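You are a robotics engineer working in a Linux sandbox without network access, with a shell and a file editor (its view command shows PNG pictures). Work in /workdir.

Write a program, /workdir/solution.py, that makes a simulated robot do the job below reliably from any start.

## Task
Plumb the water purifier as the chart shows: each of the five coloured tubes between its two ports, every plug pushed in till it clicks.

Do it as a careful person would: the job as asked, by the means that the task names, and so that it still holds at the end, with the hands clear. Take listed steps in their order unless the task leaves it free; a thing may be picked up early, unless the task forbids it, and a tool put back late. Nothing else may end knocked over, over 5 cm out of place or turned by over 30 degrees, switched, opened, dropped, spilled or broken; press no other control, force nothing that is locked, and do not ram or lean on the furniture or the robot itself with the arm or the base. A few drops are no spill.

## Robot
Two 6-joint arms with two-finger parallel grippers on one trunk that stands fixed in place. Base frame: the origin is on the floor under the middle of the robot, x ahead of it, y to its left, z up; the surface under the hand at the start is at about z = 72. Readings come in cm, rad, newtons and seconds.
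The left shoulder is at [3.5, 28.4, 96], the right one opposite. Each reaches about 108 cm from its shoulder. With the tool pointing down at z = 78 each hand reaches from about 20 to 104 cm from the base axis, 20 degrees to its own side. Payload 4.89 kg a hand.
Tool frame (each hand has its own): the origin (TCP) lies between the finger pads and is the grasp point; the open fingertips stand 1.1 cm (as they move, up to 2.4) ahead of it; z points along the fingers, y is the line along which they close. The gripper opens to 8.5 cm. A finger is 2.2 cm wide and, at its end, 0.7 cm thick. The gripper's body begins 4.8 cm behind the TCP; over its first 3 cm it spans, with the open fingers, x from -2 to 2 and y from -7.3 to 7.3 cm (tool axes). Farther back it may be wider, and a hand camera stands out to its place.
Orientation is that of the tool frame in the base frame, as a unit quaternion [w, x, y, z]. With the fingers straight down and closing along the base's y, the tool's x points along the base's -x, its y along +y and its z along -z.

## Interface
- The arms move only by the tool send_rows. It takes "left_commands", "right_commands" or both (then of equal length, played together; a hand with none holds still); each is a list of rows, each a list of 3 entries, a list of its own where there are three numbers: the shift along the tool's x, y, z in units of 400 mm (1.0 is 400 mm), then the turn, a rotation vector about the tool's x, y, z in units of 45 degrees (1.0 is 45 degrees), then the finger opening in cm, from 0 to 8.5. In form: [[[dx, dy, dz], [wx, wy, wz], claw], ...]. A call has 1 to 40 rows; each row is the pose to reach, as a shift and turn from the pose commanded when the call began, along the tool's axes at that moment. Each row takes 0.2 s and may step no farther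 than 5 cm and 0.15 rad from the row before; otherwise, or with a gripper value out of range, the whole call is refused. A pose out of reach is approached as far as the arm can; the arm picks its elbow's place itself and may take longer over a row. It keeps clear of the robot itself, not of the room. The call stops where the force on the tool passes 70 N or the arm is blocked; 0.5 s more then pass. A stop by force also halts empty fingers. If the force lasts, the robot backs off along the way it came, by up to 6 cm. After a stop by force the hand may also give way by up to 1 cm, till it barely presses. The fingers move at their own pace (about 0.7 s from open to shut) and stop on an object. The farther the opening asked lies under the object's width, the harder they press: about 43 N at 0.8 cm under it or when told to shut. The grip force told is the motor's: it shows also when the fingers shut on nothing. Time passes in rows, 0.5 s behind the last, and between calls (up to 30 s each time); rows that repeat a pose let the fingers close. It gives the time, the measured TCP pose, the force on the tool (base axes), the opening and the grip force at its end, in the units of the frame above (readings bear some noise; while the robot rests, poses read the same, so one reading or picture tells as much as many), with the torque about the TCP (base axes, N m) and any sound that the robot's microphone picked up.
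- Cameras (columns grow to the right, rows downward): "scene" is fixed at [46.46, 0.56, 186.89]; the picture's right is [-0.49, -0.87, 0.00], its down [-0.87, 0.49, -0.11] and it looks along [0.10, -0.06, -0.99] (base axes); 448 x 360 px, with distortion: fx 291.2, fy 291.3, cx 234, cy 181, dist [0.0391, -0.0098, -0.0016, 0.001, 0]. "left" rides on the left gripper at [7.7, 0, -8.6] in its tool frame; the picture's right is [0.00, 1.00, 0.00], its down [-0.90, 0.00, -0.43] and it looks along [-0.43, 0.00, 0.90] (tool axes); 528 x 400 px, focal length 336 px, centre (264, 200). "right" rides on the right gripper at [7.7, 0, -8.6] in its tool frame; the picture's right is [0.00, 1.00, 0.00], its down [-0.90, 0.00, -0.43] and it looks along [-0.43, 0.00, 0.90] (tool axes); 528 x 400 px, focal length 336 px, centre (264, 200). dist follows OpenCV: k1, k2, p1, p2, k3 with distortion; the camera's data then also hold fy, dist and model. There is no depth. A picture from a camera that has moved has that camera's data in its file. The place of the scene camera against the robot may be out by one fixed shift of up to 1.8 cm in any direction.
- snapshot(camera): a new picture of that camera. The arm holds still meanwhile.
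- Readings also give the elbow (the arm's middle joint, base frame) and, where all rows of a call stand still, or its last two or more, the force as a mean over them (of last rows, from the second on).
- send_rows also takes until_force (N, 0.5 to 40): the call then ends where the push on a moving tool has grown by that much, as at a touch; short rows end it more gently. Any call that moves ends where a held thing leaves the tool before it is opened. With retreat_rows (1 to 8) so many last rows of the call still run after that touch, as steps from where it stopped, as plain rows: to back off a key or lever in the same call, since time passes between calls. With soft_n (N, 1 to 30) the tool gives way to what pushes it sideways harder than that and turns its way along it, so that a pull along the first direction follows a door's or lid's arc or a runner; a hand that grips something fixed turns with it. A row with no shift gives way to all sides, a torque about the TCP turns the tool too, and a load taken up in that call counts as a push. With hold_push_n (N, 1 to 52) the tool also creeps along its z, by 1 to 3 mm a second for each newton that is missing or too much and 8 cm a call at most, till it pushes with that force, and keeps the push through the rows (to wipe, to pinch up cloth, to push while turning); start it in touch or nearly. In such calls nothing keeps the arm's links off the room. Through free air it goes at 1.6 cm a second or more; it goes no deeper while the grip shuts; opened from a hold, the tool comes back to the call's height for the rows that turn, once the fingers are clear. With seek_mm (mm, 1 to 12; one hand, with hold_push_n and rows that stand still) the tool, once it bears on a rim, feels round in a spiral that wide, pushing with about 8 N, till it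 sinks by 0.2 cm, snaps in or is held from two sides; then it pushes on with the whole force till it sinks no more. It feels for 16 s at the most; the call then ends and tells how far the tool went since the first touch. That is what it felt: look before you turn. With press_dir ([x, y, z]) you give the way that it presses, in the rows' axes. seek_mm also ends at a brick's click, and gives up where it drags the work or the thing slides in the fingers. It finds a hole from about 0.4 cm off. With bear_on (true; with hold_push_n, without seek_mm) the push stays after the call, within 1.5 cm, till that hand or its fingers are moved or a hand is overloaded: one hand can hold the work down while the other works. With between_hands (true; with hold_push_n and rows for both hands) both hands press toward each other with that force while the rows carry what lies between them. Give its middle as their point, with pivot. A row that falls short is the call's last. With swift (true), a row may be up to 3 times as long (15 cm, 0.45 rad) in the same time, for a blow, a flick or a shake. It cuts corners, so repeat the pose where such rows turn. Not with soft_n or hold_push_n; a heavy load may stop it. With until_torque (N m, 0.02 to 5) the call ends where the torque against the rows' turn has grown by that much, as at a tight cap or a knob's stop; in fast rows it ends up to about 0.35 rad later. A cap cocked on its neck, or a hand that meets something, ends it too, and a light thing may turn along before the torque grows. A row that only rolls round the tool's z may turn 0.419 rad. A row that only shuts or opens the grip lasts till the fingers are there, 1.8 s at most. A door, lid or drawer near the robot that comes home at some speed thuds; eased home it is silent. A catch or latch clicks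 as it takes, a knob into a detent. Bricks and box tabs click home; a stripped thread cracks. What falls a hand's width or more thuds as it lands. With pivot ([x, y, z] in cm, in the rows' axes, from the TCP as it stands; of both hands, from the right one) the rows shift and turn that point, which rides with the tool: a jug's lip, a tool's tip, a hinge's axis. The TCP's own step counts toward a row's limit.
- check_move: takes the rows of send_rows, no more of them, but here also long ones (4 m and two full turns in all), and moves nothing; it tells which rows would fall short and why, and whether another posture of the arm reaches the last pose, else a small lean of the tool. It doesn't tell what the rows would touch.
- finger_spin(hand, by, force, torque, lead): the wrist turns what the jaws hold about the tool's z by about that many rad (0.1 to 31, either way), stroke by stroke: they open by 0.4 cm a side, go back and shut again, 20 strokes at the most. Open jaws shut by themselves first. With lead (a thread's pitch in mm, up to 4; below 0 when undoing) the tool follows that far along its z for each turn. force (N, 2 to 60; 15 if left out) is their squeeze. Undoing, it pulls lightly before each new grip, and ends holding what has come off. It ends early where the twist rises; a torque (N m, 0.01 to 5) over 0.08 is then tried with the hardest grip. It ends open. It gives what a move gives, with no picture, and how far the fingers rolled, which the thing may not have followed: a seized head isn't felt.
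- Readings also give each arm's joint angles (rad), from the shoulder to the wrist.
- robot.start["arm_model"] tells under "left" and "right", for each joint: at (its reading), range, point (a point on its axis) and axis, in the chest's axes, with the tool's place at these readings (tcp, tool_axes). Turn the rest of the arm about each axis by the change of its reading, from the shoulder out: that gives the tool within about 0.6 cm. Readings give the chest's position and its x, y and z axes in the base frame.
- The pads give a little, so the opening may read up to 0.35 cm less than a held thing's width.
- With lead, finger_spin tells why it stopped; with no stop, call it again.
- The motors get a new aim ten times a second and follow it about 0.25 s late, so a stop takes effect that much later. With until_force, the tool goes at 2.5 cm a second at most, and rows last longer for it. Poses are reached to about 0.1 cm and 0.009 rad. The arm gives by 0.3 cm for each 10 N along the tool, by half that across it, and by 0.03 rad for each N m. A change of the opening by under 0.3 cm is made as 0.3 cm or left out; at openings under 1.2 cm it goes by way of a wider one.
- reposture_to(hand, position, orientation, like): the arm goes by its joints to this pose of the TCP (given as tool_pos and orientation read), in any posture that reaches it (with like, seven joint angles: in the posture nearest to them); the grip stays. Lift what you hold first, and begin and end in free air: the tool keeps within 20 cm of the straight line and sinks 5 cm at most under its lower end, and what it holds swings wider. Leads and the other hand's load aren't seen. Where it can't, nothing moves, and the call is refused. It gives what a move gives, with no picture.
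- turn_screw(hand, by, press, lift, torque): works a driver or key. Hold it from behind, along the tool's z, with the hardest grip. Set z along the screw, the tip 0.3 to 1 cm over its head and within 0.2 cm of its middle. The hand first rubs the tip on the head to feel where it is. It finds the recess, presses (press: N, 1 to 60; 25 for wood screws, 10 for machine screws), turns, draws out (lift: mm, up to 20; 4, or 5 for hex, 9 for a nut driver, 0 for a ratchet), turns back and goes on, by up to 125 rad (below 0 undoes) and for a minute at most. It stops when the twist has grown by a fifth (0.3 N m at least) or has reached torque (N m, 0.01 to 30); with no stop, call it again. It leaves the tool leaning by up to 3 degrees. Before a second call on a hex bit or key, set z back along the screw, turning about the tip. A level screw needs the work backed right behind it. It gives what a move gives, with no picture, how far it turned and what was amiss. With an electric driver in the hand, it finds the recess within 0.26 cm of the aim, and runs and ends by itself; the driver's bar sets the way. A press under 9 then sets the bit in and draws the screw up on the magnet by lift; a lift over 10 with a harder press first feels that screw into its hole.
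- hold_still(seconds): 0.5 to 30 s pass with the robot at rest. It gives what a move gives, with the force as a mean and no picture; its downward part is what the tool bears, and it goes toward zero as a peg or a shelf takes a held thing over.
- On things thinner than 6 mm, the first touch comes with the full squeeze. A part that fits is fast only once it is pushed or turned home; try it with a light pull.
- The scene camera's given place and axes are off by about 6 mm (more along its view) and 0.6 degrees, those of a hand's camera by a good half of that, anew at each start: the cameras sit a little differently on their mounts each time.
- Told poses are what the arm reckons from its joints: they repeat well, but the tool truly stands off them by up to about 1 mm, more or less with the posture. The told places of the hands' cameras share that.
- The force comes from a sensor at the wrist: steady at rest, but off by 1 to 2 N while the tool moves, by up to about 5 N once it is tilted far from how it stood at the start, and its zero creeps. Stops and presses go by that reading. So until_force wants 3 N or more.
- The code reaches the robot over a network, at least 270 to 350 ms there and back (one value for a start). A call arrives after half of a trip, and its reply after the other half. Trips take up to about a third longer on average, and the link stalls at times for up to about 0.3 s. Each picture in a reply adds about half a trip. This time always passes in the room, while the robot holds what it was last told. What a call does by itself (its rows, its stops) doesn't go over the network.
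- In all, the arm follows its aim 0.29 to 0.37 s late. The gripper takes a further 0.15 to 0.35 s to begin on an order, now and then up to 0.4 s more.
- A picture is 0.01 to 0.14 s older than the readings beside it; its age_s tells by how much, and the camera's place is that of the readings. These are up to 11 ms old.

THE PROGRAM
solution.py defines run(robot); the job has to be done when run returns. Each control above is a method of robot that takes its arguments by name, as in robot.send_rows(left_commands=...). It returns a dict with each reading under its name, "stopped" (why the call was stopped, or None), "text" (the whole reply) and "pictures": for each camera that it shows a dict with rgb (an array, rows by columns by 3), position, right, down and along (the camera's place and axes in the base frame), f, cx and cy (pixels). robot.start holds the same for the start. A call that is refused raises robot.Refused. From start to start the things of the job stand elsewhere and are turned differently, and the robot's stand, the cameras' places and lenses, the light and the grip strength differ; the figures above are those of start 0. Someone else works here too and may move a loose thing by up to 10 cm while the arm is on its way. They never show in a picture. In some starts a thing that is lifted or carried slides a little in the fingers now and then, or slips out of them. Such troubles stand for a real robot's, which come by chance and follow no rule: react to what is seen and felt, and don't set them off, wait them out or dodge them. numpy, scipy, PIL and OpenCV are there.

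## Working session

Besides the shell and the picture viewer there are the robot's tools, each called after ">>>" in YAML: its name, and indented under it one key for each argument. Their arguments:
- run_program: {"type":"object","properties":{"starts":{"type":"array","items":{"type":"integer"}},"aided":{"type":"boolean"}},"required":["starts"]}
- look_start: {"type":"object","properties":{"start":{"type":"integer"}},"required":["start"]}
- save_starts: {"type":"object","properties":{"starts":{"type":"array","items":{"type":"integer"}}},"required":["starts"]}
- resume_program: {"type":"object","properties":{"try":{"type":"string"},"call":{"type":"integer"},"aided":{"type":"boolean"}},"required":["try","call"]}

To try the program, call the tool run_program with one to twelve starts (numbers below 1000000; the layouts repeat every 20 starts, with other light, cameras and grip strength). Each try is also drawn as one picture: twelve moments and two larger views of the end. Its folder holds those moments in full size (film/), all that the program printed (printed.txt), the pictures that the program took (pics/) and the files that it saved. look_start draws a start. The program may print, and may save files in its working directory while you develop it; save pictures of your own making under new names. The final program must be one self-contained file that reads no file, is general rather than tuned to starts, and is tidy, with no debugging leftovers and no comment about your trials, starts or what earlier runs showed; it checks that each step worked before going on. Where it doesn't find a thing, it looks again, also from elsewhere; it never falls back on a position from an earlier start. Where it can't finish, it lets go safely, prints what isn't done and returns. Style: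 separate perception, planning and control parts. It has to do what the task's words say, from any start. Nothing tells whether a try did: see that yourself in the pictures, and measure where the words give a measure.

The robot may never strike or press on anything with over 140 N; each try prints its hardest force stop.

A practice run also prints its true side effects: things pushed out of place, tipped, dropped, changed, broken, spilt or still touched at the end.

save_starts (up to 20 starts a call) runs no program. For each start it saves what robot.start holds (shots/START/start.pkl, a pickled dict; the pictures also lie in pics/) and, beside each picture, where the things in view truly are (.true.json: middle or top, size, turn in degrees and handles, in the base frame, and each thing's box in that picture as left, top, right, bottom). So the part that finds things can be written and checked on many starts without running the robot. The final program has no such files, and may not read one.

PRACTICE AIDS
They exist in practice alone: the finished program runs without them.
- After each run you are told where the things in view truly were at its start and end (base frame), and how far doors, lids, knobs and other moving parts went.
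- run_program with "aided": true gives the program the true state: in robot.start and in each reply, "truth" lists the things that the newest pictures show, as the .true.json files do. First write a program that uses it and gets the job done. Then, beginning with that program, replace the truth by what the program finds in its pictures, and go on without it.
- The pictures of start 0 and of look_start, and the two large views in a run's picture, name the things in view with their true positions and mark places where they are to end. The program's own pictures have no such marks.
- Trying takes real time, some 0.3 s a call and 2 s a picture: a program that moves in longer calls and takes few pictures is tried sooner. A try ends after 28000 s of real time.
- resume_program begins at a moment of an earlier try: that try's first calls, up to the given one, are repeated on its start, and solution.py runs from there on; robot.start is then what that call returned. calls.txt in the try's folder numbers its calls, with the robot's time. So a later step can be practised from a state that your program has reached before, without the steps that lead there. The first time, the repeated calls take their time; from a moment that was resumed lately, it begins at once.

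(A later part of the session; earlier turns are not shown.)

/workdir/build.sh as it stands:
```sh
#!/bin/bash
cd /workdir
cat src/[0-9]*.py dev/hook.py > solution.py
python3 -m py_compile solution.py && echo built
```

```bash
cd /workdir && cat src/[0-9]*.py | head -620
```

```text
"""Plumb the water purifier: five coloured tubes, each between the two ports that the chart names.

The hand cameras find the purifier by its ports and trace the tubes on the counter. The tubes are
first laid apart in a row; then each plug is carried to its port and pushed in till it clicks. The
counter and the ports are looked at again after every step.

Lengths are in cm, angles in rad, forces in N; places are in the robot's base frame.
"""
from collections import Counter
from contextlib import suppress
from dataclasses import dataclass, field, replace
from functools import cached_property
from itertools import product

import cv2
import numpy as np
from scipy import ndimage
from scipy.optimize import least_squares
from scipy.spatial.transform import Rotation

# ======================================================================================
# The job and the shapes of its parts
# ======================================================================================

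CHART = {
    "red": ("VALVE OUT", "SEDIMENT IN"),
    "yellow": ("SEDIMENT OUT", "CARBON IN"),
    "green": ("CARBON OUT", "PUMP IN"),
    "white": ("PUMP OUT", "MEMBRANE IN"),
    "blue": ("MEMBRANE OUT", "TANK IN"),
}
COLOUR_OF = {port: colour for colour, ports in CHART.items() for port in ports}
# How far each port lies to the left of the purifier's middle, along its row of modules.
PORTS = {
    "VALVE OUT": 33.0, "CARBON IN": 22.4, "CARBON OUT": 17.2, "SEDIMENT IN": 9.2,
    "SEDIMENT OUT": 4.0, "PUMP IN": -4.0, "PUMP OUT": -9.2, "TANK IN": -19.8,
    "MEMBRANE IN": -30.4, "MEMBRANE OUT": -35.6,
}
COUNTER_Z = 72.0        # roughly; the ports' height gives it exactly
PORT_HEIGHT = 4.45      # above the counter
RING_RADIUS, HOLE_RADIUS = 0.85, 0.36
PLATE_FRONT, PLATE_HALF_LENGTH = -0.7, 40.0

# A plug, along its axis from its middle: a cone, the body, then the stem that enters the port.
PLUG_BACK, BODY_BACK, BODY_FRONT, PLUG_TIP = -2.25, -1.45, 0.75, 2.25
BODY_RADIUS, CONE_RADIUS, STEM_RADIUS, TUBE_RADIUS = 0.75, 0.45, 0.3, 0.32
TUBE_LENGTH = 38
TINTS = {"red": (2, 0.66), "yellow": (47, 0.7), "green": (133, 0.5), "blue": (-139, 0.6)}    # hue, saturation

# The gripper, in its tool frame.
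FINGER_TIP, FINGER_HALF_WIDTH, FINGER_THICKNESS = 2.4, 1.1, 0.7
MAX_OPENING, MAX_ROWS = 8.5, 40
SIDES = {"left": 1.0, "right": -1.0}
UP = np.array([0.0, 0.0, 1.0])


def unit(v):
    return v / np.linalg.norm(v, axis=-1, keepdims=True)


def heading(yaw):
    return np.stack([np.cos(yaw), np.sin(yaw), np.zeros_like(yaw)], axis=-1)


def wrap(angle):
    return (angle + np.pi) % (2 * np.pi) - np.pi


@dataclass(frozen=True)
class Pose:
    """A tool pose. The fingers point down, leaning by `tilt` toward `yaw`; the camera is behind."""
    at: np.ndarray
    yaw: float = 0.0
    tilt: float = 0.0

    @property
    def axes(self):
        return Rotation.from_euler("ZY", [self.yaw, np.pi - self.tilt]).as_matrix()

    def shifted(self, by):
        return replace(self, at=self.at + by)

    def toward(self, other, share):
        return Pose(self.at + share * (other.at - self.at), self.yaw + share * (other.yaw - self.yaw),
                    self.tilt + share * (other.tilt - self.tilt))


@dataclass
class Plug:
    """A level plug; its stem points toward `yaw`. `score` tells how well it was seen."""
    colour: str
    at: np.ndarray
    yaw: float
    score: float = 0.0

    def point(self, along):
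        return self.at + along * heading(self.yaw)


@dataclass
class Purifier:
    """The purifier's frame: origin on the counter under the middle of the ports, x into them."""
    origin: np.ndarray
    yaw: float

    @property
    def axes(self):
        return Rotation.from_euler("Z", self.yaw).as_matrix()

    @property
    def forward(self):
        return heading(self.yaw)

    def to_base(self, local):
        return self.origin + np.asarray(local) @ self.axes.T

    def to_local(self, points):
        return (np.asarray(points) - self.origin) @ self.axes

    def port(self, name):
        return self.to_base([0.0, PORTS[name], PORT_HEIGHT])

    def seated_plug(self, port):
        return Plug(COLOUR_OF[port], self.port(port) - BODY_FRONT * self.forward, self.yaw)


# ======================================================================================
# Perception
# ======================================================================================

# The outline of one open finger in its hand's picture, in focal lengths from the centre.
OPEN_FINGER = np.array([(0.32, 0.1), (0.5, 0.1), (0.9, 0.4), (0.9, 0.7), (0.6, 0.7), (0.4, 0.45), (0.3, 0.26)])


class View:
    """A hand camera's picture, with the camera's place corrected for the error of its mount."""

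    def __init__(self, side, picture, mount_error=np.zeros(6)):
        self.side = side
        self.rgb = white_balanced(picture["rgb"])
        self.focal = picture["f"]
        self.centre = np.array([picture["cx"], picture["cy"]]) - 0.5
        self.told_at = np.array(picture["position"], float)
        self.told_axes = np.array([picture["right"], picture["down"], picture["along"]], float).T
        self.shares = {}
        self.correct(mount_error)

    def correct(self, mount_error):
        self.at = self.told_at + self.told_axes @ mount_error[:3]
        self.axes = self.told_axes @ Rotation.from_rotvec(mount_error[3:]).as_matrix()

    def project(self, points):
        local = (points - self.at) @ self.axes
        return self.centre + self.focal * local[..., :2] / np.maximum(local[..., 2:], 0.1)

    def ray(self, pixels):
        flat = (np.asarray(pixels, float) - self.centre) / self.focal
        return flat @ self.axes[:, :2].T + self.axes[:, 2]

    def on_plane(self, pixels, point, normal):
        rays = self.ray(pixels)
        return self.at + rays * ((point - self.at) @ normal / (rays @ normal))[..., None]

    def shows(self, points, margin=0):
        pixels = self.project(points)
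        return np.all((pixels >= margin) & (pixels <= np.array(self.rgb.shape[1::-1]) - 1 - margin), axis=-1)

    def sample(self, image, points):
        pixels = self.project(points).astype(np.float32)
        return cv2.remap(image, pixels, None, cv2.INTER_LINEAR, borderMode=cv2.BORDER_REPLICATE)

    @cached_property
    def ground(self):
        """The brightness of the counter behind each pixel."""
        level = self.rgb.mean(axis=-1)
        lit = np.float32(level > 0.25)
        nearby = (cv2.blur(level * lit, (121, 121)) + 0.004) / (cv2.blur(lit, (121, 121)) + 0.01)
        return cv2.medianBlur(np.uint8(np.clip(255 * np.where(lit, level, nearby), 0, 255)), 101) / np.float32(255)

    @cached_property
    def past_open_fingers(self):
        free = np.ones(self.rgb.shape[:2], np.uint8)
        for sign in (1, -1):
            cv2.fillPoly(free, [np.int32(self.centre + self.focal * OPEN_FINGER * [sign, 1])], 0)
        return free

    def share(self, colour):
        """A picture that is about 1 on things of this colour and about 0 on the counter."""
        if colour not in self.shares:
            rgb = cv2.GaussianBlur(self.rgb, (0, 0), 0.7)
            self.shares[colour] = whiteness(rgb, self.ground) if colour == "white" else tint(rgb, *TINTS[colour])
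        return self.shares[colour]

    def worth(self, points, colour):
        """How well each place is seen: best from above, not behind the fingers, white hardly in glare."""
        worth = self.shows(points, margin=3) * self.sample(self.past_open_fingers, points)
        worth = worth * unit(self.at - points)[..., 2]
        if colour == "white":
            worth *= np.clip(1 - 4 * (self.sample(self.ground, points) - 0.42), 0.15, 1)
        return worth


def white_balanced(rgb):
    """Scale the picture so that the steel and the walls, which fill most of it, are a grey of 0.4."""
    image = rgb.astype(np.float32) + 1
    pixels = cv2.blur(image, (5, 5))[::4, ::4].reshape(-1, 3)
    level = pixels.mean(axis=1, keepdims=True)
    lit = level[:, 0] > 0.4 * np.percentile(level, 80)
    image *= 0.4 / (np.median((pixels / level)[lit], axis=0) * np.median(level[lit]))
    return np.where(rgb > 250, image.max(axis=-1, keepdims=True), image)


def tint(rgb, hue, saturation):
    red, green, blue = np.moveaxis(rgb, -1, 0)
    chroma = (red - (green + blue) / 2 + 0.866j * (green - blue)) * np.exp(-1j * np.radians(hue))
    purity = np.clip(chroma.real / (np.abs(chroma) + 0.01) * 8 - 5.8, 0, 1)
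    return np.clip(purity * chroma.real / (rgb.max(axis=-1) + 0.03) / saturation, 0, 1).astype(np.float32)


def whiteness(rgb, ground):
    grey = np.clip(2 - 6 * np.ptp(rgb, axis=-1) / (rgb.max(axis=-1) + 0.03), 0, 1)
    return (grey * np.clip(np.log(rgb.mean(axis=-1) / ground) / 0.45, -1, 1.3)).astype(np.float32)


def blueness(rgb):
    return (rgb[..., 2] - rgb[..., 0]) / (rgb.mean(axis=-1) + 0.05)


def ring_candidates(view):
    """Where blue blobs of a port's size would lie if they were ports."""
    mask = blueness(cv2.GaussianBlur(view.rgb, (0, 0), 0.8)) > 0.3
    _, _, stats, centres = cv2.connectedComponentsWithStats(ndimage.binary_fill_holes(mask).astype(np.uint8))
    places = view.on_plane(centres[1:], (COUNTER_Z + PORT_HEIGHT) * UP, UP)
    depths = (places - view.at) @ view.axes[:, 2]
    widths = stats[1:, cv2.CC_STAT_WIDTH] * depths / view.focal
    heights = stats[1:, cv2.CC_STAT_HEIGHT] * depths / view.focal
    return places[(widths > 1.1) & (widths < 2.6) & (heights > 0.4) & (heights < 2.2)]


def find_purifier(views):
    """Fit the row of ports to the blue rings in the views; None unless one fit stands out."""
    rings = np.vstack([ring_candidates(view) for view in views])[:, :2]
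    offsets = np.array(list(PORTS.values()))
    fits = []
    for yaw in np.radians(np.arange(-15, 15.1, 1.0)):
        row = offsets[:, None] * heading(yaw + np.pi / 2)[:2]
        for middle in (rings[:, None] - row).reshape(-1, 2):
            gaps = np.linalg.norm(middle + row[:, None] - rings, axis=2).min(axis=1)
            fits.append((np.sum(np.clip(1 - (gaps / 1.5) ** 2, 0, 1)), yaw, middle))
    if not fits:
        return None
    score, yaw, middle = max(fits, key=lambda fit: fit[0])
    rival = max([fit[0] for fit in fits if np.linalg.norm(fit[2] - middle) > 4], default=0)
    if score < 5.5 or score - rival < 1:
        return None
    return Purifier(np.array([*middle, COUNTER_Z]), yaw)


def find_port(view, purifier, name, search=1.2):
    """The pixel at the middle of a port's ring, if it shows within `search` of where it should."""
    step, reach = 0.05, 1.1
    port = purifier.port(name)
    if not view.shows(port, margin=18):
        return None
    ticks = np.arange(-round((reach + search) / step), round((reach + search) / step) + 1) * step
    across, upward = np.meshgrid(ticks, ticks)
    face = port + across[..., None] * purifier.axes[:, 1] + upward[..., None] * UP
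    patch = cv2.GaussianBlur(view.sample(view.rgb, face), (0, 0), 1.0)
    inner = slice(round(search / step), -round(search / step))
    radius = np.hypot(across, upward)[inner, inner]
    ring = cv2.GaussianBlur(((radius > HOLE_RADIUS) & (radius < RING_RADIUS)).astype(np.float32), (0, 0), 2.0)
    match = cv2.matchTemplate(patch[..., 2] - patch[..., 0], ring, cv2.TM_CCOEFF_NORMED)
    row, col = np.unravel_index(np.argmax(match), match.shape)
    if match[row, col] < 0.8 or min(row, col) == 0 or max(row, col) == len(match) - 1:
        return None
    across = (col + peak_offset(match[row, col - 1:col + 2])) * step - search
    upward = (row + peak_offset(match[row - 1:row + 2, col])) * step - search
    return view.project(port + across * purifier.axes[:, 1] + upward * UP)


def peak_offset(three):
    return 0.5 * (three[0] - three[2]) / min(three[0] - 2 * three[1] + three[2], -1e-9)


def calibrate(views, rough):
    """Solve for the purifier's place and both cameras' mount errors from the ports in many views."""
    sightings = []
    for view in views:
        found = {name: find_port(view, rough, name) for name in PORTS}
        found = {name: pixel for name, pixel in found.items() if pixel is not None}
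        if found:
            sightings.append((view, np.array([[0, PORTS[name], PORT_HEIGHT] for name in found]),
                              np.array(list(found.values()))))
    if any(sum(view.side == side for view, _, _ in sightings) < 4 for side in SIDES):
        return None

    def unpack(x):
        return Purifier(x[:3], x[3]), dict(zip(SIDES, x[4:].reshape(2, 6)))

    def misfit(x):
        purifier, mounts = unpack(x)
        errors = [x[4:] / np.tile([0.6, 0.6, 0.6, 0.012, 0.012, 0.012], 2)]
        for view, ports, pixels in sightings:
            view.correct(mounts[view.side])
            errors.append((view.project(purifier.to_base(ports)) - pixels).ravel())
        return np.concatenate(errors)

    fit = least_squares(misfit, np.r_[rough.origin, rough.yaw, np.zeros(12)], loss="soft_l1", x_scale="jac")
    return unpack(fit.x) if np.median(np.abs(misfit(fit.x))) < 1.5 else None


# One side of a plug's outline. Each row: place along the axis, out to the side, up the rim that
# bulges forward in the picture; the outward normal along the axis and to the side; 1 on the stem.
HALF_OUTLINE = np.array(
    [[along, TUBE_RADIUS, 0, 0, 1, 0] for along in (-3.4, -2.9)]
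    + [[-2.1, 0.51, 0, -0.35, 0.94, 0], [-1.9, 0.58, 0, -0.35, 0.94, 0], [-1.7, 0.66, 0, -0.35, 0.94, 0]]
    + [[along, BODY_RADIUS, 0, 0, 1, 0] for along in (-1.2, -0.6, 0.0, 0.5)]
    + [[BODY_FRONT, 0.45, 0.6, 0.95, 0.3, 0], [BODY_FRONT, 0.55, 0.51, 0.9, 0.45, 0]]
    + [[1.8, STEM_RADIUS, 0, 0, 1, 1], [PLUG_TIP - 0.08, 0.1, 0.25, 1, 0, 1]])
OUTLINE = np.vstack([HALF_OUTLINE, HALF_OUTLINE * [1, -1, 1, 1, -1, 1]])


def outline_contrast(view, colour, poses, gap):
    """For rows of (x, y, z, yaw): how much of a plug's outline shows in the view, from 0 to 1."""
    middle, axis = poses[:, None, :3], heading(poses[:, 3])[:, None]
    sight = view.at - middle
    side = unit(np.cross(axis, sight))
    bulge = np.cross(axis, side) * np.sign(np.sum(axis * sight, axis=-1, keepdims=True))
    along, out, up, normal_along, normal_out, on_stem = OUTLINE.T[..., None]
    edge = middle + along * axis + out * side + up * bulge
    normal = gap * (normal_along * axis + normal_out * side)
    body, stem = [(view.sample(view.share(shade), edge - normal) - view.sample(view.share(shade), edge + normal))
                  * (2.5 if shade == "white" else 1.5) for shade in (colour, "white")]
    return np.tanh(np.where(on_stem.T, stem, body)).mean(axis=1)


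def fit_plug(view, guess, reach, gaps, vary=(1, 1, 0, 0.4)):
    """Move a guessed plug by up to about `reach` till its outline fits the view best."""
    pose = np.array([*guess.at, guess.yaw])
    moves = np.array(list(product(*[(0, -size, size) if size else (0,) for size in vary])))
    for step, gap in zip(np.geomspace(reach / 3, 0.02, 12), np.geomspace(*gaps, 12)):
        trials = pose + step * moves
        scores = outline_contrast(view, guess.colour, trials, gap)
        pose = trials[np.argmax(scores)]
    return Plug(guess.colour, pose[:3], wrap(pose[3]), float(scores.max()))


def plug_near(view, colour, place):
    """The plug that fits best around a place on the counter, turned any way."""
    ticks = np.linspace(-0.9, 0.9, 7)
    trials = np.array([*place, 0]) + list(product(ticks, ticks, [0], np.radians(np.arange(0, 360, 10))))
    best = trials[np.argmax(outline_contrast(view, colour, trials, 0.3))]
    return fit_plug(view, Plug(colour, best[:3], best[3]), 0.6, (0.3, 0.2))


def plug_in_port(views, purifier, port):
    """Whether a plug of the right colour stands in a port, home or not."""
    plug = purifier.seated_plug(port)
    return fit_plug(best_view(views, plug.at, plug.colour), plug, 1.2, (0.3, 0.15), vary=(1, 0.2, 0, 0)).score > 0.37


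def best_view(views, place, colour):
    return max(views, key=lambda view: view.worth(place[None, None], colour).item())


@dataclass
class Tube:
    colour: str
    plugs: list         # its loose plugs
    line: np.ndarray    # a point each cm, from a loose end on
    shown: np.ndarray   # for each point, whether it lies uncovered

    def yaw_at(self, index):
        """The direction in which the tube runs toward the first end of its line."""
        x, y, _ = self.line[max(index - 2, 0)] - self.line[min(index + 2, TUBE_LENGTH)]
        return np.arctan2(y, x)

    def distance(self, points):
        return np.linalg.norm(self.line - np.reshape(points, (-1, 1, 3)), axis=2).min(initial=np.inf)


class CounterMap:
    """The counter seen from above: for each colour, what the best-placed view shows in each cell."""
    CELL = 0.14
    CORNER, FAR_CORNER = np.array([-52.0, -68.0]), np.array([10.0, 68.0])

    def __init__(self, views, purifier):
        self.views, self.purifier = views, purifier
        x, y = np.meshgrid(*map(np.arange, self.CORNER, self.FAR_CORNER, [self.CELL] * 2), indexing="ij")
        local = np.dstack([x, y, np.full_like(x, 0.4)])
        points = purifier.to_base(local)
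        counter = (local[..., 0] < PLATE_FRONT - 0.7) | (np.abs(local[..., 1]) > PLATE_HALF_LENGTH + 1.0)
        self.shares = {}
        for colours in (list(TINTS), ["white"]):
            worth = np.array([view.worth(points, colours[0]) for view in views])
            for colour in colours:
                shares = [view.sample(view.share(colour), points) for view in views]
                self.shares[colour] = np.choose(worth.argmax(axis=0), shares) * (worth.max(axis=0) > 0.05) * counter

    def sample(self, image, points):
        cells = (self.purifier.to_local(points)[..., :2] - self.CORNER) / self.CELL
        return ndimage.map_coordinates(image, np.moveaxis(cells, -1, 0), order=1)

    def plugs(self, colour):
        """The loose plugs of a colour, best first."""
        depth = ndimage.distance_transform_edt(self.shares[colour] > 0.5) * self.CELL
        depth, plugs = cv2.GaussianBlur(depth, (0, 0), 2.0), []
        for _ in range(15):
            cell = np.unravel_index(np.argmax(depth), depth.shape)
            if depth[cell] < 0.33 or sum(plug.score > 0.7 for plug in plugs) == 2:
                break
            cv2.circle(depth, (int(cell[1]), int(cell[0])), round(2.2 / self.CELL), 0, -1)
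            place = self.purifier.to_base([*(self.CORNER + self.CELL * np.array(cell)), BODY_RADIUS])
            plug = plug_near(best_view(self.views, place, colour), colour, place)
            if plug.score > 0.5 and all(np.linalg.norm(plug.at - other.at) > 1.3 for other in plugs):
                plugs.append(plug)
        return sorted(plugs, key=lambda plug: -plug.score)

    def others(self, colour, points):
        """Whether something of another colour lies at each of the points."""
        images = [image for other, image in self.shares.items() if other != colour]
        return np.any([self.sample(image, points) > 0.6 for image in images], axis=0)

    def trace(self, colour, starts, yaws, length):
        """Follow a tube from the best of several starts, also under whatever crosses it."""
        image = np.clip(self.shares[colour], 0, 1)
        turns = np.radians(np.arange(-32, 33, 8))
        lines, scores = starts[:, None], np.zeros(len(starts))
        for _ in range(length):
            yaws = (yaws[:, None] + turns).ravel()
            lines = np.repeat(lines, len(turns), axis=0)
            steps = heading(yaws)
            ends, aside = lines[:, -1] + steps, 0.15 * np.cross(UP, steps)
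            seen = (self.sample(image, ends + aside) + self.sample(image, ends - aside)) / 2
            seen = np.maximum(seen, 0.3 * self.others(colour, ends))
            fresh = np.linalg.norm(lines[:, :-3] - ends[:, None], axis=2).min(axis=1, initial=9) > 0.7
            scores = (scores[:, None] - 1.2 * turns ** 2).ravel() + seen * fresh
            order = np.argsort(-scores)
            states = np.c_[ends[order, :2], yaws[order]] / 0.25
            keep = order[np.sort(np.unique(states.round(), axis=0, return_index=True)[1])[:300]]
            lines, yaws, scores = np.hstack([lines, ends[:, None]])[keep], yaws[keep], scores[keep]
        return lines[0]

    def tube(self, colour, seated_ports):
        """The tube of a colour, traced from a loose plug or else from a seated one; None if not seen."""
        plugs = self.plugs(colour)[:2 - len(seated_ports)]
        if plugs:
            start = plugs[0].point(PLUG_BACK) - (BODY_RADIUS - TUBE_RADIUS) * UP
            line = self.trace(colour, start[None], np.array([plugs[0].yaw + np.pi]), TUBE_LENGTH)
        elif seated_ports:
            lefts = PORTS[seated_ports[0]] + np.arange(-3, 3, 0.2)
            starts = self.purifier.to_base([(-2, left, TUBE_RADIUS) for left in lefts])
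            line = self.trace(colour, starts, np.full(len(starts), self.purifier.yaw + np.pi), TUBE_LENGTH)[::-1]
        else:
            return None
        shown = self.sample(self.shares[colour], line) > 0.5
        sure = any(plug.score > 0.7 for plug in plugs)
        return Tube(colour, plugs, line, shown) if shown.sum() > (2 if sure else 8) else None


# ======================================================================================
# Planning
# ======================================================================================

class Reach:
    """What one arm can reach, from the lengths of its links."""

    def __init__(self, start, side):
        model = start["arm_model"][side]
        points, axes = np.array(model["point"]), np.array(model["axis"])
        tool_z = np.array(model["tool_axes"])[:, 2]
        self.base = start["chest position"] + np.array(start["chest axes"]).T @ points[0]
        self.hand = (np.array(model["tcp"]) - points[5]) @ tool_z
        wrist = model["tcp"] - self.hand * tool_z
        self.offset = (wrist - points[0]) @ axes[1]
        self.wrist_link = np.linalg.norm(np.cross(wrist - points[4], axes[4]))
        self.length = sum(np.linalg.norm(np.cross(points[b] - points[a], axes[1])) for a, b in ((1, 3), (3, 4)))
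        self.roll_limit = model["range"][6][1]

    def slack(self, pose):
        """How far the pose lies within reach (cm); below zero where it is not reached."""
        tool_z = pose.axes[:, 2]
        wrist = pose.at - self.hand * tool_z - self.base
        distance = np.hypot(*wrist[:2])
        if distance < 28:
            return -1.0
        swing = np.arctan2(wrist[1], wrist[0]) - np.arcsin(self.offset / distance)
        if abs(pose.yaw - swing) > self.roll_limit - 0.15:
            return -1.0
        normal = heading(swing + np.pi / 2)
        forearm_end = wrist - self.offset * normal - self.wrist_link * unit(np.cross(tool_z, normal))
        return self.length - np.linalg.norm(forearm_end)


# The tubes wait in a row, plugs toward the purifier, and are fitted in this order. For each: how far
# to the left it waits, and the port it goes to first, so that its other plug trails on bare counter.
QUEUE = {
    "green": (-2, "CARBON OUT"), "yellow": (28, "SEDIMENT OUT"), "red": (47, "SEDIMENT IN"),
    "white": (-25, "PUMP OUT"), "blue": (-46, "TANK IN"),
}
ON_BODY, BEHIND_CONE = -0.8, -3.7       # where the fingers hold a plug, along it
PLUG_OPENING, TUBE_OPENING = 2.6, 3.2
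LATCH_TRAVEL = 0.6                      # how far from home a plug meets the port's latch
LAY_HEIGHT = FINGER_TIP + 0.25          # of the tool over the counter, as it lays a tube down
TILTS = (0.17, 0.26, 0.35)
# Corners of the fingertips and finger roots (the first eight), the knuckles and the camera.
HAND_CORNERS = np.array([(x * sx, y * sy, z) for x, y, z in ((1.1, 2.3, 2.4), (1.5, 3.5, -1.4), (2.2, 6.8, -4.8))
                         for sx, sy in product((1, -1), (1, -1))] + [(10.0, 3.0, -8.0), (10.0, -3.0, -8.0)])


def plug_grip(plug, tilt, along=ON_BODY):
    """The tool pose that holds a plug, with the fingertips just above the plug's underside."""
    depth = FINGER_TIP - (BODY_RADIUS - 0.08 - FINGER_HALF_WIDTH * np.sin(tilt)) / np.cos(tilt)
    pose = Pose(plug.point(along), plug.yaw, tilt)
    return pose.shifted(-depth * pose.axes[:, 2])


@dataclass
class Step:
    cost: float
    side: str
    colour: str


@dataclass
class Shift(Step):
    """Pinch a tube, carry it along a route and lay it down at the route's end."""
    pinch: Pose
    route: list


@dataclass
class Fit(Step):
    """Take a plug from the counter and push it into a port."""
    plug: Plug
    tilt: float
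    port: str


@dataclass
class Press(Step):
    """Push home a plug that stands in its port but has not clicked."""
    grip: Pose
    radius: float
    port: str


def cheapest(steps):
    return min((step for step in steps if step and step.cost < np.inf), key=lambda step: step.cost, default=None)


@dataclass
class Progress:
    seated: set = field(default_factory=set)            # ports whose plug is in
    silent: set = field(default_factory=set)            # those of them that would not click
    setbacks: Counter = field(default_factory=Counter)  # for each tube, failed steps since its last good one
    shifts: Counter = field(default_factory=Counter)    # for each tube, how often it was laid elsewhere

    def seated_ports(self, colour):
        return [port for port in CHART[colour] if port in self.seated]

    def open_ports(self, colour):
        return [port for port in CHART[colour] if port not in self.seated]


class Planner:
    """Chooses the next step from one look over the counter."""

    def __init__(self, counter, reach, progress):
        self.counter, self.purifier, self.reach, self.progress = counter, counter.purifier, reach, progress
        found = [counter.tube(colour, progress.seated_ports(colour)) for colour in QUEUE if progress.open_ports(colour)]
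        self.tubes = [tube for tube in found if tube]

    def next_step(self, unlatched):
        """Finish the tube that is begun; else line up what lies astray; else begin the next tube."""
        if unlatched:
            return cheapest(self.press(port) for port in unlatched)
        begun = [tube for tube in self.tubes if self.progress.seated_ports(tube.colour)]
        loose = [tube for tube in self.tubes if not self.progress.seated_ports(tube.colour)]
        for tube in begun:
            if step := self.fit(tube) or self.draw_out(tube):
                return step
        if step := cheapest(self.line_up(tube) for tube in loose if not self.waits(tube)):
            return step
        for tube in loose:
            if step := self.fit(tube) or self.line_up(tube):
                return step
        return None

    def waits(self, tube):
        """Whether a loose tube lies in its place in the row, or has been moved often enough."""
        x, y, _ = self.purifier.to_local(tube.line[tube.shown]).T
        askew = max(abs(wrap(plug.yaw - self.purifier.yaw)) for plug in tube.plugs)
        placed = x.max() < -10 and np.abs(y - QUEUE[tube.colour][0]).max() < 13 and askew < 0.6
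        return placed or self.progress.shifts[tube.colour] >= 3

    # --- what a pose costs

    def effort(self, side, poses):
        """A cost that grows as the arm reaches across or nears its limit, and is infinite beyond it."""
        slack = min(self.reach[side].slack(pose) for pose in poses)
        across = max(-SIDES[side] * pose.at[1] for pose in poses)
        return np.inf if slack < 1.5 else 0.1 * across + 0.5 * max(6 - slack, 0)

    def hits_purifier(self, pose):
        """Whether the hand would meet the modules or a seated plug."""
        x, y, z = self.purifier.to_local(pose.at + HAND_CORNERS @ pose.axes.T).T
        modules = (np.abs(y) < PLATE_HALF_LENGTH + 1) & (x > np.where(z < 10, PLATE_FRONT - 0.2, 2.5))
        plugs = [y[:8].min() - 1 < PORTS[port] < y[:8].max() + 1 for port in self.progress.seated]
        return modules.any() or (any(plugs) and x[:8].max() > -6)

    def clutter(self, colour, middle, yaw, length, opening, own_radius):
        """The area (cm²) of other things where the fingers come down around a tube or a plug."""
        half_width = opening / 2 + FINGER_THICKNESS + 0.2
        along, across = np.mgrid[-length / 2:length / 2:0.2, -half_width:half_width:0.2].reshape(2, -1, 1)
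        points = middle + along * heading(yaw) + across * heading(yaw + np.pi / 2)
        beside = np.abs(across[:, 0]) > own_radius + 0.6
        own = beside & (self.counter.sample(self.counter.shares[colour], points) > 0.6)
        return 0.04 * np.sum(own | self.counter.others(colour, points))
```

```bash
cd /workdir && cat src/[0-9]*.py | tail -n +621
```

```text
    def pinches(self, tube, best, indices):
        """Places to pinch a tube, with their costs; after a setback another place is the favourite."""
        best += (0, 3, -3, 5, -5)[self.progress.setbacks[tube.colour] % 5]
        for index in indices:
            if tube.shown[index - 1:index + 2].all():
                at, yaw = tube.line[index], tube.yaw_at(index)
                beneath = sum(other.distance(at) < 1.3 for other in self.tubes if other is not tube)
                clutter = self.clutter(tube.colour, at, yaw, 2.8, TUBE_OPENING, TUBE_RADIUS)
                for turned in (yaw, wrap(yaw + np.pi)):
                    pinch = Pose(at + (FINGER_TIP + 0.07 - TUBE_RADIUS) * UP, turned)
                    if not self.hits_purifier(pinch):
                        yield abs(index - best) + 12 * clutter + 30 * beneath, index, pinch

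    # --- the steps

    def press(self, port):
        """Hold the plug in turn by its body, which keeps it straight, and behind its cone, where it can't slide."""
        plug = self.purifier.seated_plug(port)
        along, radius = ((ON_BODY, BODY_RADIUS), (BEHIND_CONE, TUBE_RADIUS))[self.progress.setbacks[plug.colour] % 2]
        grips = [plug_grip(plug, tilt, along - LATCH_TRAVEL) for tilt in TILTS]
        return cheapest(Press(self.effort(side, [grip, grip.shifted(12 * UP)]) + 10 * grip.tilt,
                              side, plug.colour, grip, radius, port) for side, grip in product(SIDES, grips))

    def fit(self, tube):
        """Take the tube's next plug to its port, if it lies free and has not just failed twice."""
        if not tube.plugs or self.progress.setbacks[tube.colour] % 3 == 2:
            return None
        port = max(self.progress.open_ports(tube.colour), key=lambda port: port == QUEUE[tube.colour][1])
        plug = min(tube.plugs, key=lambda plug: np.linalg.norm(plug.at - self.purifier.port(port)))
        if self.clutter(tube.colour, plug.point(-0.9), plug.yaw, 3.4, PLUG_OPENING, BODY_RADIUS) > 0.2:
            return None
        steps = []
        for side, tilt in product(SIDES, TILTS):
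            grip, home = plug_grip(plug, tilt), plug_grip(self.purifier.seated_plug(port), tilt)
            if not self.hits_purifier(grip):
                cost = self.effort(side, [grip, grip.shifted(12 * UP), home]) + 10 * tilt
                steps.append(Fit(cost, side, tube.colour, plug, tilt, port))
        return cheapest(steps)

    def bed(self, side, tube):
        """Where an arm best lays the middle of a tube, and the cost: its place in the row, else a stopover."""
        place, stopover = QUEUE[tube.colour][0], 15 + 30 * self.progress.shifts[tube.colour]
        lefts = [(abs(aside), place + aside) for aside in (0, 4, -4)]
        lefts += [(stopover + 0.2 * abs(left - place), left) for left in range(-45, 46, 15)]
        beds = []
        for back, (cost, left) in product(range(-45, -29, 3), lefts):
            at = self.purifier.to_base([back, left, LAY_HEIGHT])
            area = self.purifier.to_base(list(product(range(back, back + 23), range(left - 6, left + 7), [0])))
            overlaps = sum(other.distance(area) < 1 for other in self.tubes if other is not tube)
            crowding = self.counter.others(tube.colour, area).sum() + 30 * overlaps
            effort = self.effort(side, [Pose(at), Pose(at + 25 * (self.purifier.forward + UP))])
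            beds.append((cost + 0.6 * abs(back + 42) + crowding + effort, at))
        return min(beds, key=lambda bed: bed[0])

    def line_up(self, tube):
        """Lift a loose tube by its middle till it hangs clear, and lay it down in its place in the row."""
        covering = [other for other in self.tubes if other is not tube and other.distance(tube.line[~tube.shown]) < 1]
        away = sum((unit(tube.line.mean(axis=0) - other.line.mean(axis=0)) for other in covering), np.zeros(3))
        beds = {side: self.bed(side, tube) for side in SIDES}
        steps = []
        for cost, index, pinch in self.pinches(tube, TUBE_LENGTH // 2, range(5, TUBE_LENGTH - 4)):
            hang = max(index, TUBE_LENGTH - index) + 3
            slid = pinch.shifted(7 * away / max(np.linalg.norm(away), 1) + 1.5 * UP)
            slid = pinch if self.hits_purifier(slid) else slid
            inward = tube.line.mean(axis=0) - tube.line[index]
            same_way_up = np.copysign(np.pi / 2, np.cross(inward, heading(pinch.yaw))[2])
            for (side, (bed_cost, bed)), yaw in product(beds.items(), (same_way_up, -same_way_up)):
                end = Pose(bed, self.purifier.yaw + yaw)
                arc = [end.shifted(hang * (ahead * self.purifier.forward + height * UP))
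                       for ahead, height in ((1.05, 1.15), (0.8, 0.9), (0.4, 0.58), (0.12, 0.22))]
                route = [slid, slid.shifted(1.1 * hang * UP), *arc, end]
                total = (cost + bed_cost + 40 * len(covering) + self.effort(side, [pinch, *route[1:3], end])
                         + abs(end.yaw - pinch.yaw) + 15 * (yaw != same_way_up))
                steps.append(Shift(total, side, tube.colour, pinch, route))
        return cheapest(steps)

    def draw_out(self, tube):
        """Pinch a tube near its loose plug and lay that end on bare counter, within reach of its seated end."""
        anchor = PORTS[self.progress.seated_ports(tube.colour)[0]]
        outward = np.sign(PORTS[self.progress.open_ports(tube.colour)[0]] - anchor)
        steps = []
        for cost, index, pinch in self.pinches(tube, 4, range(2, 17)):
            span, along = 0.85 * (TUBE_LENGTH - index), tube.yaw_at(index)
            for bearing, splay in product((0.5, 0.8, 1.1), (0.7, 1.2)):
                back, left = -3 - span * np.cos(bearing), anchor + outward * span * np.sin(bearing)
                at = self.purifier.to_base([back, left, LAY_HEIGHT])
                yaw = self.purifier.yaw + outward * splay
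                plug_place = at + (index + 1.5) * heading(yaw)
                crowding = (5 * self.clutter(tube.colour, plug_place, yaw, 6, 5, np.inf)
                            + 2 * max(self.purifier.to_local(plug_place)[0] + 10, 0))
                end = Pose(at, pinch.yaw + wrap(yaw - along))
                route = [pinch.shifted(2 * UP - 3 * heading(along)), pinch.shifted(6 * UP - 3 * heading(along)),
                         end.shifted(6 * UP + 3 * heading(yaw)), end]
                steps += [Shift(cost + crowding + self.effort(side, [pinch, *route]) + 2 * abs(end.yaw - pinch.yaw),
                                side, tube.colour, pinch, route) for side in SIDES]
        return cheapest(steps)


# ======================================================================================
# Control
# ======================================================================================

class Arms:
    """Moves the two hands between poses and keeps their latest readings."""

    def __init__(self, robot):
        self.robot = robot
        self.reply = robot.start
        self.opening = {side: MAX_OPENING for side in SIDES}
        self.mounts = {side: np.zeros(6) for side in SIDES}
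        self.poses, self.aims = {}, {}
        self.clicks = 0
        for side in SIDES:
            self.poses[side] = Pose(np.zeros(3))
            self.resume_from_reading(side)

    def measured(self, side):
        w, x, y, z = self.reply[f"{side}_orientation"]
        return np.array(self.reply[f"{side}_tool_pos"], float), Rotation.from_quat([x, y, z, w]).as_matrix()

    def force(self, side):
        return np.array(self.reply[f"{side}_wrist_force"], float)

    def load(self, side, direction):
        """How hard a hand pushes along a direction."""
        return -self.force(side) @ direction

    def width(self, side):
        return self.reply[f"{side}_grip_width"]

    def resume_from_reading(self, side):
        at, axes = self.aims[side] = self.measured(side)
        known = self.poses[side].yaw
        yaw = known + wrap(np.arctan2(-axes[0, 1], axes[1, 1]) - known)
        self.poses[side] = Pose(at, yaw, np.arcsin(axes[:, 2] @ heading(yaw)))

    def row(self, side, pose):
        at, axes = self.aims[side]
        turn = Rotation.from_matrix(axes.T @ pose.axes).as_rotvec()
        return [(axes.T @ (pose.at - at) / 40).tolist(), (turn / (np.pi / 4)).tolist(), float(self.opening[side])]

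    def follow(self, paths, **options):
        """Play one list of poses for each hand named; False if the robot stopped early."""
        count = max(len(path) for path in paths.values())
        for first in range(0, count, MAX_ROWS):
            batch = slice(first, min(first + MAX_ROWS, count))
            parts = {side: (path + path[-1:] * count)[batch] for side, path in paths.items()}
            rows = {f"{side}_commands": [self.row(side, pose) for pose in part] for side, part in parts.items()}
            self.reply = self.robot.send_rows(**rows, **options)
            self.clicks += "snap" in (self.reply.get("heard") or "")
            if self.reply["stopped"]:
                for side in paths:
                    self.resume_from_reading(side)
                return False
            for side, part in parts.items():
                self.poses[side] = part[-1]
                self.aims[side] = part[-1].at, part[-1].axes
        for side in paths:
            self.trim_aim(side)
        return True

    def trim_aim(self, side):
        """Rows count from the robot's own aim; in free air the readings keep ours from drifting off it."""
        if np.linalg.norm(self.force(side)) < 3.5:
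            (at, axes), (read_at, read_axes) = self.aims[side], self.measured(side)
            turn = Rotation.from_matrix(axes.T @ read_axes).as_rotvec()
            self.aims[side] = at + 0.35 * (read_at - at), axes @ Rotation.from_rotvec(0.35 * turn).as_matrix()

    def path(self, side, goals, step):
        """Poses at most `step` apart through the goals; the last is repeated, so that the hand settles."""
        poses, last = [], self.poses[side]
        for goal in goals:
            turn = np.hypot(goal.yaw - last.yaw, goal.tilt - last.tilt)
            count = int(np.ceil(max(np.linalg.norm(goal.at - last.at) / step, turn / 0.12, 1)))
            poses += [last.toward(goal, (k + 1) / count) for k in range(count)]
            last = goal
        return poses + [last]

    def move(self, side, *goals, step=4.0, **options):
        return self.follow({side: self.path(side, goals, step)}, **options)

    def move_both(self, goals):
        return self.follow({side: self.path(side, [goal], 4.0) for side, goal in goals.items()})

    def grip(self, side, opening):
        self.opening[side] = opening
        self.follow({side: [self.poses[side]]})

    def feel_for_hole(self, side, direction):
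        pose = self.poses[side]
        self.follow({side: [pose] * 2}, hold_push_n=10, seek_mm=9, press_dir=(pose.axes.T @ direction).tolist())
        self.resume_from_reading(side)

    def look(self, side):
        return View(side, self.robot.snapshot(camera=side)["pictures"][side], self.mounts[side])


class Job:
    """Looks over the counter, does the step that the planner chooses, and looks again."""
    MAX_LOOKS = 60
    SAG = 0.1                       # how far the stem of a held plug hangs below its aim
    FIT_FORCE, PRESS_FORCE = 32, 42
    # Where the hands look from (x, y, height over the counter, yaw, tilt): to find the purifier, in the
    # robot's frame; to measure it, in its own. Then the middles of the surveys (x, y, height).
    SEARCH_VANTAGES = ((50, 22, 26, 0, 0.4), (56, 18, 28, 0, 0.35), (46, 30, 30, 0, 0.45), (62, 26, 30, 0, 0.3))
    CLOSE_VANTAGES = ((-16, 22, 18, 0, 0.6), (-9, 24, 15, 0.55, 0.3), (-9, 24, 15, -0.55, 0.3),
                      (-8, 20, 14, 0, 0), (-9, 20, 12, 0, 0.65))
    SURVEYS = ((-37, 0, 33), (-30, 7, 36), (-34, -7, 40), (-24, 0, 30))

    def __init__(self, robot):
        self.arms = Arms(robot)
        self.reach = {side: Reach(robot.start, side) for side in SIDES}
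        self.progress = Progress()
        self.purifier = None

    def work(self):
        if not self.locate_purifier():
            print("The purifier was not found.")
            return
        doers = {Shift: self.shift, Fit: self.fit, Press: self.press}
        fruitless = 0
        for _ in range(self.MAX_LOOKS):
            views = self.survey(fruitless)
            unlatched = self.check_ports(views)
            if len(self.progress.seated) == len(PORTS):
                return
            planner = Planner(CounterMap(views, self.purifier), self.reach, self.progress)
            step = planner.next_step(unlatched)
            if step is None:
                fruitless += 1
                if fruitless > len(self.SURVEYS):
                    return
                continue
            fruitless = 0
            done = doers[type(step)](step)
            self.progress.setbacks[step.colour] = 0 if done else self.progress.setbacks[step.colour] + 1

    # --- looking

    def look_from(self, frame, x, y, z, yaw=0.0, tilt=0.0, offset=0.0):
        """A picture from each hand, the two standing mirror-wise in a frame, both `offset` to the left."""
        self.arms.opening = dict.fromkeys(SIDES, MAX_OPENING)
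        self.arms.move_both({side: Pose(frame.to_base([x, offset + y * sign, z]), frame.yaw + yaw * sign, tilt)
                             for side, sign in SIDES.items()})
        return [self.arms.look(side) for side in SIDES]

    def locate_purifier(self):
        """Find the purifier from afar, then measure it and the cameras' mounts from close by."""
        robot_frame = Purifier(COUNTER_Z * UP, 0.0)
        for vantage in self.SEARCH_VANTAGES:
            views = self.look_from(robot_frame, *vantage)
            rough = find_purifier(views)
            if rough is None:
                continue
            for close in self.CLOSE_VANTAGES:
                views += self.look_from(rough, *close)
            if found := calibrate(views, rough):
                self.purifier, self.arms.mounts = found
                return True
        return False

    def survey(self, variant):
        """Four pictures that cover the counter; each variant takes them from other places."""
        x, y, z = self.SURVEYS[variant % len(self.SURVEYS)]
        nearer = np.copysign(13.5, sum(pose.at[1] for pose in self.arms.poses.values()))
        return [view for offset in (nearer, -nearer)
                for view in self.look_from(self.purifier, x, 27, z, tilt=-0.05, offset=y + offset)]

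    def check_ports(self, views):
        """Look closely at each port that is not as believed; return those in which a plug stands unlatched."""
        unlatched = []
        for port in PORTS:
            if plug_in_port(views, self.purifier, port) == (port in self.progress.seated):
                continue
            side = "left" if self.purifier.port(port)[1] > 0 else "right"
            before_port = Pose(self.purifier.to_base([-9, PORTS[port], 9]), self.purifier.yaw, 0.25)
            self.approach(side, before_port, MAX_OPENING)
            view = self.arms.look(side)
            filled = plug_in_port([view], self.purifier, port)
            if filled and port not in self.progress.seated:
                unlatched.append(port)
            elif not filled and find_port(view, self.purifier, port) is not None:
                self.progress.seated.discard(port)
                self.progress.silent.discard(port)
        return unlatched

    # --- handling

    def approach(self, side, pose, opening):
        """Bring one hand over a pose while the other stands aside."""
        self.arms.opening[side] = opening
        goals = {other: Pose(np.array([45, 54 * sign, 104.0])) for other, sign in SIDES.items()}
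        goals[side] = pose.shifted(12 * UP)
        return self.arms.move_both(goals) and self.arms.move(side, pose.shifted(6 * UP))

    def take(self, side, pose, opening, radius):
        """Come down on a pose and shut the fingers; unless they hold a thing of this radius, let go again."""
        self.arms.opening[side] = opening
        self.arms.move(side, pose.shifted(1.8 * UP), step=1.5)
        self.arms.move(side, pose, step=0.5, until_force=8)
        self.arms.grip(side, 0)
        if self.holds(side, radius):
            return True
        self.let_go(side)
        return False

    def holds(self, side, radius):
        return -0.35 < self.arms.width(side) - 2 * radius < 0.15

    def carry(self, side, route, radius):
        """Carry what is held along a route; if it snags or is lost, set it down and return False."""
        guard = {"until_force": 10} if self.progress.seated else {}
        if self.arms.move(side, *route, step=2.5, **guard) and self.holds(side, radius):
            return True
        self.set_down(side)
        return False

    def set_down(self, side):
        """Lower whatever is still in the hand onto the counter, away from the modules, and let go."""
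        if self.arms.width(side) > 0.15:
            pose = self.arms.poses[side]
            x, y, z = self.purifier.to_local(pose.at)
            for height in (z, LAY_HEIGHT):
                goal = replace(pose, at=self.purifier.to_base([min(x, -12), y, height]))
                self.arms.move(side, goal, step=1, until_force=10)
        self.let_go(side)

    def let_go(self, side, opening=4.0):
        self.arms.grip(side, opening)
        pose, back = self.arms.poses[side], -self.purifier.forward
        self.arms.move(side, pose.shifted(4 * UP + 0.4 * back), pose.shifted(11 * UP + 2 * back), step=2)

    def enter(self, side, home):
        """Bring the stem up to the port and feel it into the hole, as far as the latch."""
        arms, forward, clicks = self.arms, self.purifier.forward, self.arms.clicks
        arms.move(side, home.shifted(0.3 * forward), step=0.25, until_force=6)
        if arms.clicks == clicks:
            arms.feel_for_hole(side, forward)
            arms.move(side, replace(home, at=arms.poses[side].at))
        sank = (home.at - arms.measured(side)[0]) @ forward < LATCH_TRAVEL + 0.45
        return arms.clicks > clicks or (sank and self.holds(side, BODY_RADIUS))

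    def push(self, side, travel, force):
        """Push on, a little at a time, up to a click, a travel or a force; rock a plug that wedges."""
        arms, (forward, left, _) = self.arms, self.purifier.axes.T
        clicks, start = arms.clicks, arms.measured(side)[0]
        rocking = (0.4 * UP, 0.25 * left, -0.15 * UP, -0.25 * left)
        for _ in range(int((travel + 2) / 0.25)):
            load = arms.load(side, forward)
            if arms.clicks > clicks or (arms.measured(side)[0] - start) @ forward > travel or load > force:
                break
            aim = arms.poses[side].shifted(0.25 * forward)
            arms.move(side, aim, *[aim.shifted(by) for by in rocking if load > 20], aim, step=0.26)
        arms.move(side, replace(arms.poses[side], at=arms.measured(side)[0]))

    # --- the steps; each tells whether it worked

    def shift(self, step):
        side, end = step.side, step.route[-1]
        if not (self.approach(side, step.pinch, TUBE_OPENING) and self.take(side, step.pinch, TUBE_OPENING, TUBE_RADIUS)
                and self.carry(side, [*step.route[:-1], end.shifted(1.5 * UP)], TUBE_RADIUS)):
            return False
        self.arms.move(side, end, step=0.5, until_force=8)
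        self.let_go(side, 6.0)
        self.progress.shifts[step.colour] += 1
        return True

    def fit(self, step):
        arms, side, forward = self.arms, step.side, self.purifier.forward
        if not self.approach(side, plug_grip(step.plug, step.tilt), 4.0):
            return False
        plug = fit_plug(arms.look(side), step.plug, 0.9, (0.3, 0.1))
        grip = plug_grip(plug, step.tilt)
        home = plug_grip(self.purifier.seated_plug(step.port), step.tilt).shifted(self.SAG * UP)
        lifted = grip.shifted(7 * UP - max(self.purifier.to_local(grip.at)[0] + 6, 0) * forward)
        route = [lifted, home.shifted(3 * UP - 8 * forward), home.shifted(-3.5 * forward)]
        if not (plug.score > 0.5 and self.take(side, grip, PLUG_OPENING, BODY_RADIUS)
                and self.carry(side, route, BODY_RADIUS)):
            return False
        clicks = arms.clicks
        if not self.enter(side, home):
            arms.move(side, arms.poses[side].shifted(-3 * forward), step=1)
            self.set_down(side)
            return False
        if arms.clicks == clicks:
            self.push(side, (home.at - arms.measured(side)[0]) @ forward + 0.3, self.FIT_FORCE)
        clicked = arms.clicks > clicks
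        self.let_go(side)
        if clicked:
            self.progress.seated.add(step.port)
        return clicked

    def press(self, step):
        """A plug that stays silent time after time is left as it stands, so that the rest gets done."""
        side, clicks = step.side, self.arms.clicks
        if self.approach(side, step.grip, TUBE_OPENING) and self.take(side, step.grip, TUBE_OPENING, step.radius):
            self.push(side, LATCH_TRAVEL + (0.4 if step.radius == BODY_RADIUS else 1.2), self.PRESS_FORCE)
            self.let_go(side)
        if self.arms.clicks == clicks:
            if self.progress.setbacks[step.colour] < 6:
                return False
            self.progress.silent.add(step.port)
        self.progress.seated.add(step.port)
        return True

    # --- the end

    def stand_clear(self):
        for side in SIDES:
            if self.arms.opening[side] == 0:
                self.set_down(side)

    def report(self):
        for port, colour in COLOUR_OF.items():
            if port not in self.progress.seated:
                print(f"Not done: the {colour} tube is not plugged into {port}.")
            elif port in self.progress.silent:
                print(f"Not done: the {colour} plug in {port} did not click.")
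        if len(self.progress.seated - self.progress.silent) == len(PORTS):
            print("Done: all ten plugs clicked home.")


def run(robot):
    job = Job(robot)
    try:
        job.work()
    except robot.Refused as refusal:
        print(f"A call was refused: {refusal}")
        with suppress(robot.Refused):
            job.stand_clear()
    job.report()
```

```bash
cd /workdir && cat dev/hook.py dev/odd.py && ./build.sh
```

```text
# ---- dev hooks
import pickle as _pk, time as _tm, traceback as _tb
np.set_printoptions(precision=2, suppress=True, linewidth=200)
class _Spy:
    def __init__(s, robot):
        s.r = robot; s.start = robot.start; s.Refused = robot.Refused; s.log = []; s.n = 0; s.truth = robot.start.get('truth'); s.last = robot.start; s.t = 0
    def __getattr__(s, name):
        f = getattr(s.r, name)
        def call(**kw):
            r = f(**kw); s.n += 1
            s.truth = r.get('truth', s.truth)
            if 'left_tool_pos' in r: s.last = r; s.t = r['time_s']
            if name == 'snapshot':
                c = kw['camera']; p = dict(r['pictures'][c]); p['rgb'] = cv2.imencode('.png', p['rgb'])[1]
                import sys
                fr = sys._getframe(1); names = []
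                while fr: names.append(fr.f_code.co_name); fr = fr.f_back
                s.log.append(dict(n=s.n, side=c, pic=p, truth=r.get('truth'), tag=[x for x in names[:5] if x not in ('look', '<listcomp>', '<dictcomp>')][:3], last={k: v for k, v in s.last.items() if k not in ('text', 'truth', 'pictures', 'arm_model')}, mounts=dict(_JOB[0].arms.mounts) if _JOB else None, purifier=(lambda q: q and (q.origin, q.yaw))(getattr(_JOB[0], 'purifier', None)) if _JOB else None))
            if r.get('stopped') and 'as much as was asked' not in r['stopped']: dbg('STOP', r['stopped'][:200])
            if r.get('heard') and r['heard'] != 'snap': dbg('heard', r['heard'])
            for k in r:
                if 'short' in k: dbg(k, r[k])
            return r
        return call
_JOB = []; _SPY = []
_DBG = open('dbg.txt', 'w')
def dbg(*a): print(f'[{_SPY[0].n} {_SPY[0].t:.0f}s]', *a, file=_DBG, flush=True)
_run = run
_init = Job.__init__
def _i(self, *a, **k):
    _init(self, *a, **k); _JOB.append(self)
Job.__init__ = _i
def run(robot):
    s = _Spy(robot); _SPY.append(s); t = _tm.time()
    try: _run(s)
    finally:
        _pk.dump(s.log, open('log.pkl', 'wb')); print('real %.0f s, cpu %.0f s' % (_tm.time() - t, _tm.process_time()))
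def dbg_plan(planner, step):
    P = planner.purifier
    dbg('TUBES', ' | '.join('%s%s ' % (t.colour, ' hid%d' % np.sum(~t.shown) if not t.shown.all() else '') + ' '.join('(%.0f,%.0f,%.0f°%s)' % (*P.to_local(p.at)[:2], np.degrees(p.yaw), ' %.2f' % p.score if p.score < .7 else '') for p in t.plugs) for t in planner.tubes))
    if isinstance(step, Shift): dbg('SHIFT', step.colour, step.side, 'cost %.1f' % step.cost, P.to_local(step.pinch.at)[:2].round(), '%.0f°' % np.degrees(step.pinch.yaw), '->', P.to_local(step.route[-1].at)[:2].round(), '%.0f°' % np.degrees(step.route[-1].yaw))
    elif step: dbg(type(step).__name__.upper(), step.colour, step.port, step.side, 'cost %.1f' % step.cost)
    else: dbg('NO STEP')
def _wrap(cls, name, after):
    f = getattr(cls, name)
    def g(self, *a, **k):
        r = f(self, *a, **k); after(self, r, *a); return r
    setattr(cls, name, g)
_wrap(Planner, 'next_step', lambda s, r, u: (u and dbg('  CLOSE LOOK', u), dbg_plan(s, r)))
for _n in ('shift', 'fit', 'press'): _wrap(Job, _n, lambda s, r, st: r or dbg('  SETBACK'))
_wrap(Job, 'holds', lambda s, r, side, rad: r or dbg('  NOT HELD width %.2f' % s.arms.width(side)))
_wrap(Job, 'carry', lambda s, r, *a: r or dbg('  CARRY FAILED'))
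_wrap(Job, 'enter', lambda s, r, side, home: dbg('  seek', s.arms.measured(side)[0] - home.at, 'None None' if r else 'FAILED'))
_wrap(Arms, 'grip', lambda s, r, side, o: o or dbg('  take short 0.00 width %.2f grip %.0f' % (s.width(side), s.reply[side + '_grip_force'])))
_push = Job.push
def _p(self, side, travel, force):
    F = []; f = self.arms.load; c = self.arms.clicks
    self.arms.load = lambda *a: F.append(f(*a)) or F[-1]
    _push(self, side, travel, force); del self.arms.load
    dbg('  push', self.arms.clicks > c, ' '.join('0:%.0f' % x for x in F))
Job.push = _p
_DROP = {}
_carry = Job.carry; _NC = [0]
def _c(self, side, route, radius):
    _NC[0] += 1; k = _DROP.get(_NC[0])
    if k is not None:
        k = min(k, len(route)); dbg('  INJECTED DROP after', k)
        self.arms.move(side, *route[:k], step=2.5); self.arms.grip(side, 4.0); self.arms.grip(side, 0); route = route[k:] or route[-1:]
    return _carry(self, side, route, radius)
Job.carry = _c
"""per run: step string, forces, and only the odd lines"""
import sys,re,subprocess
for d in sys.argv[1:]:
    L=subprocess.run(['python3','dev/brief.py',d],capture_output=True,text=True).stdout.splitlines()[1:]
    g=re.search(r'grip (\d+)',open(d+'/dbg.txt').read())
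    print('==',d[5:],'grip',g and g.group(1),' '.join(l.split()[1]+l.split()[2][0] for l in L),'| N',' '.join(re.findall(r'push [TF] (\d+)N',' '.join(L))))
    for l in L:
        m=re.search(r' seek \[(.*?)\][^A-Z]*?(None None|sides( None)?)',l)
        if m:
            v=[float(x) for x in m.group(1).split()]
            if -0.8<v[0]<0 and max(abs(v[1]),abs(v[2]))<0.3: l=l.replace(m.group(0),'')
        if re.search(r'SETBACK|heard|take|seek|hover|held|STOP|CLOSE|FAILED|NONE|DROP|^\d+ P',l): print('   ',re.sub(r'  +',' ',l)[:260])
built
```

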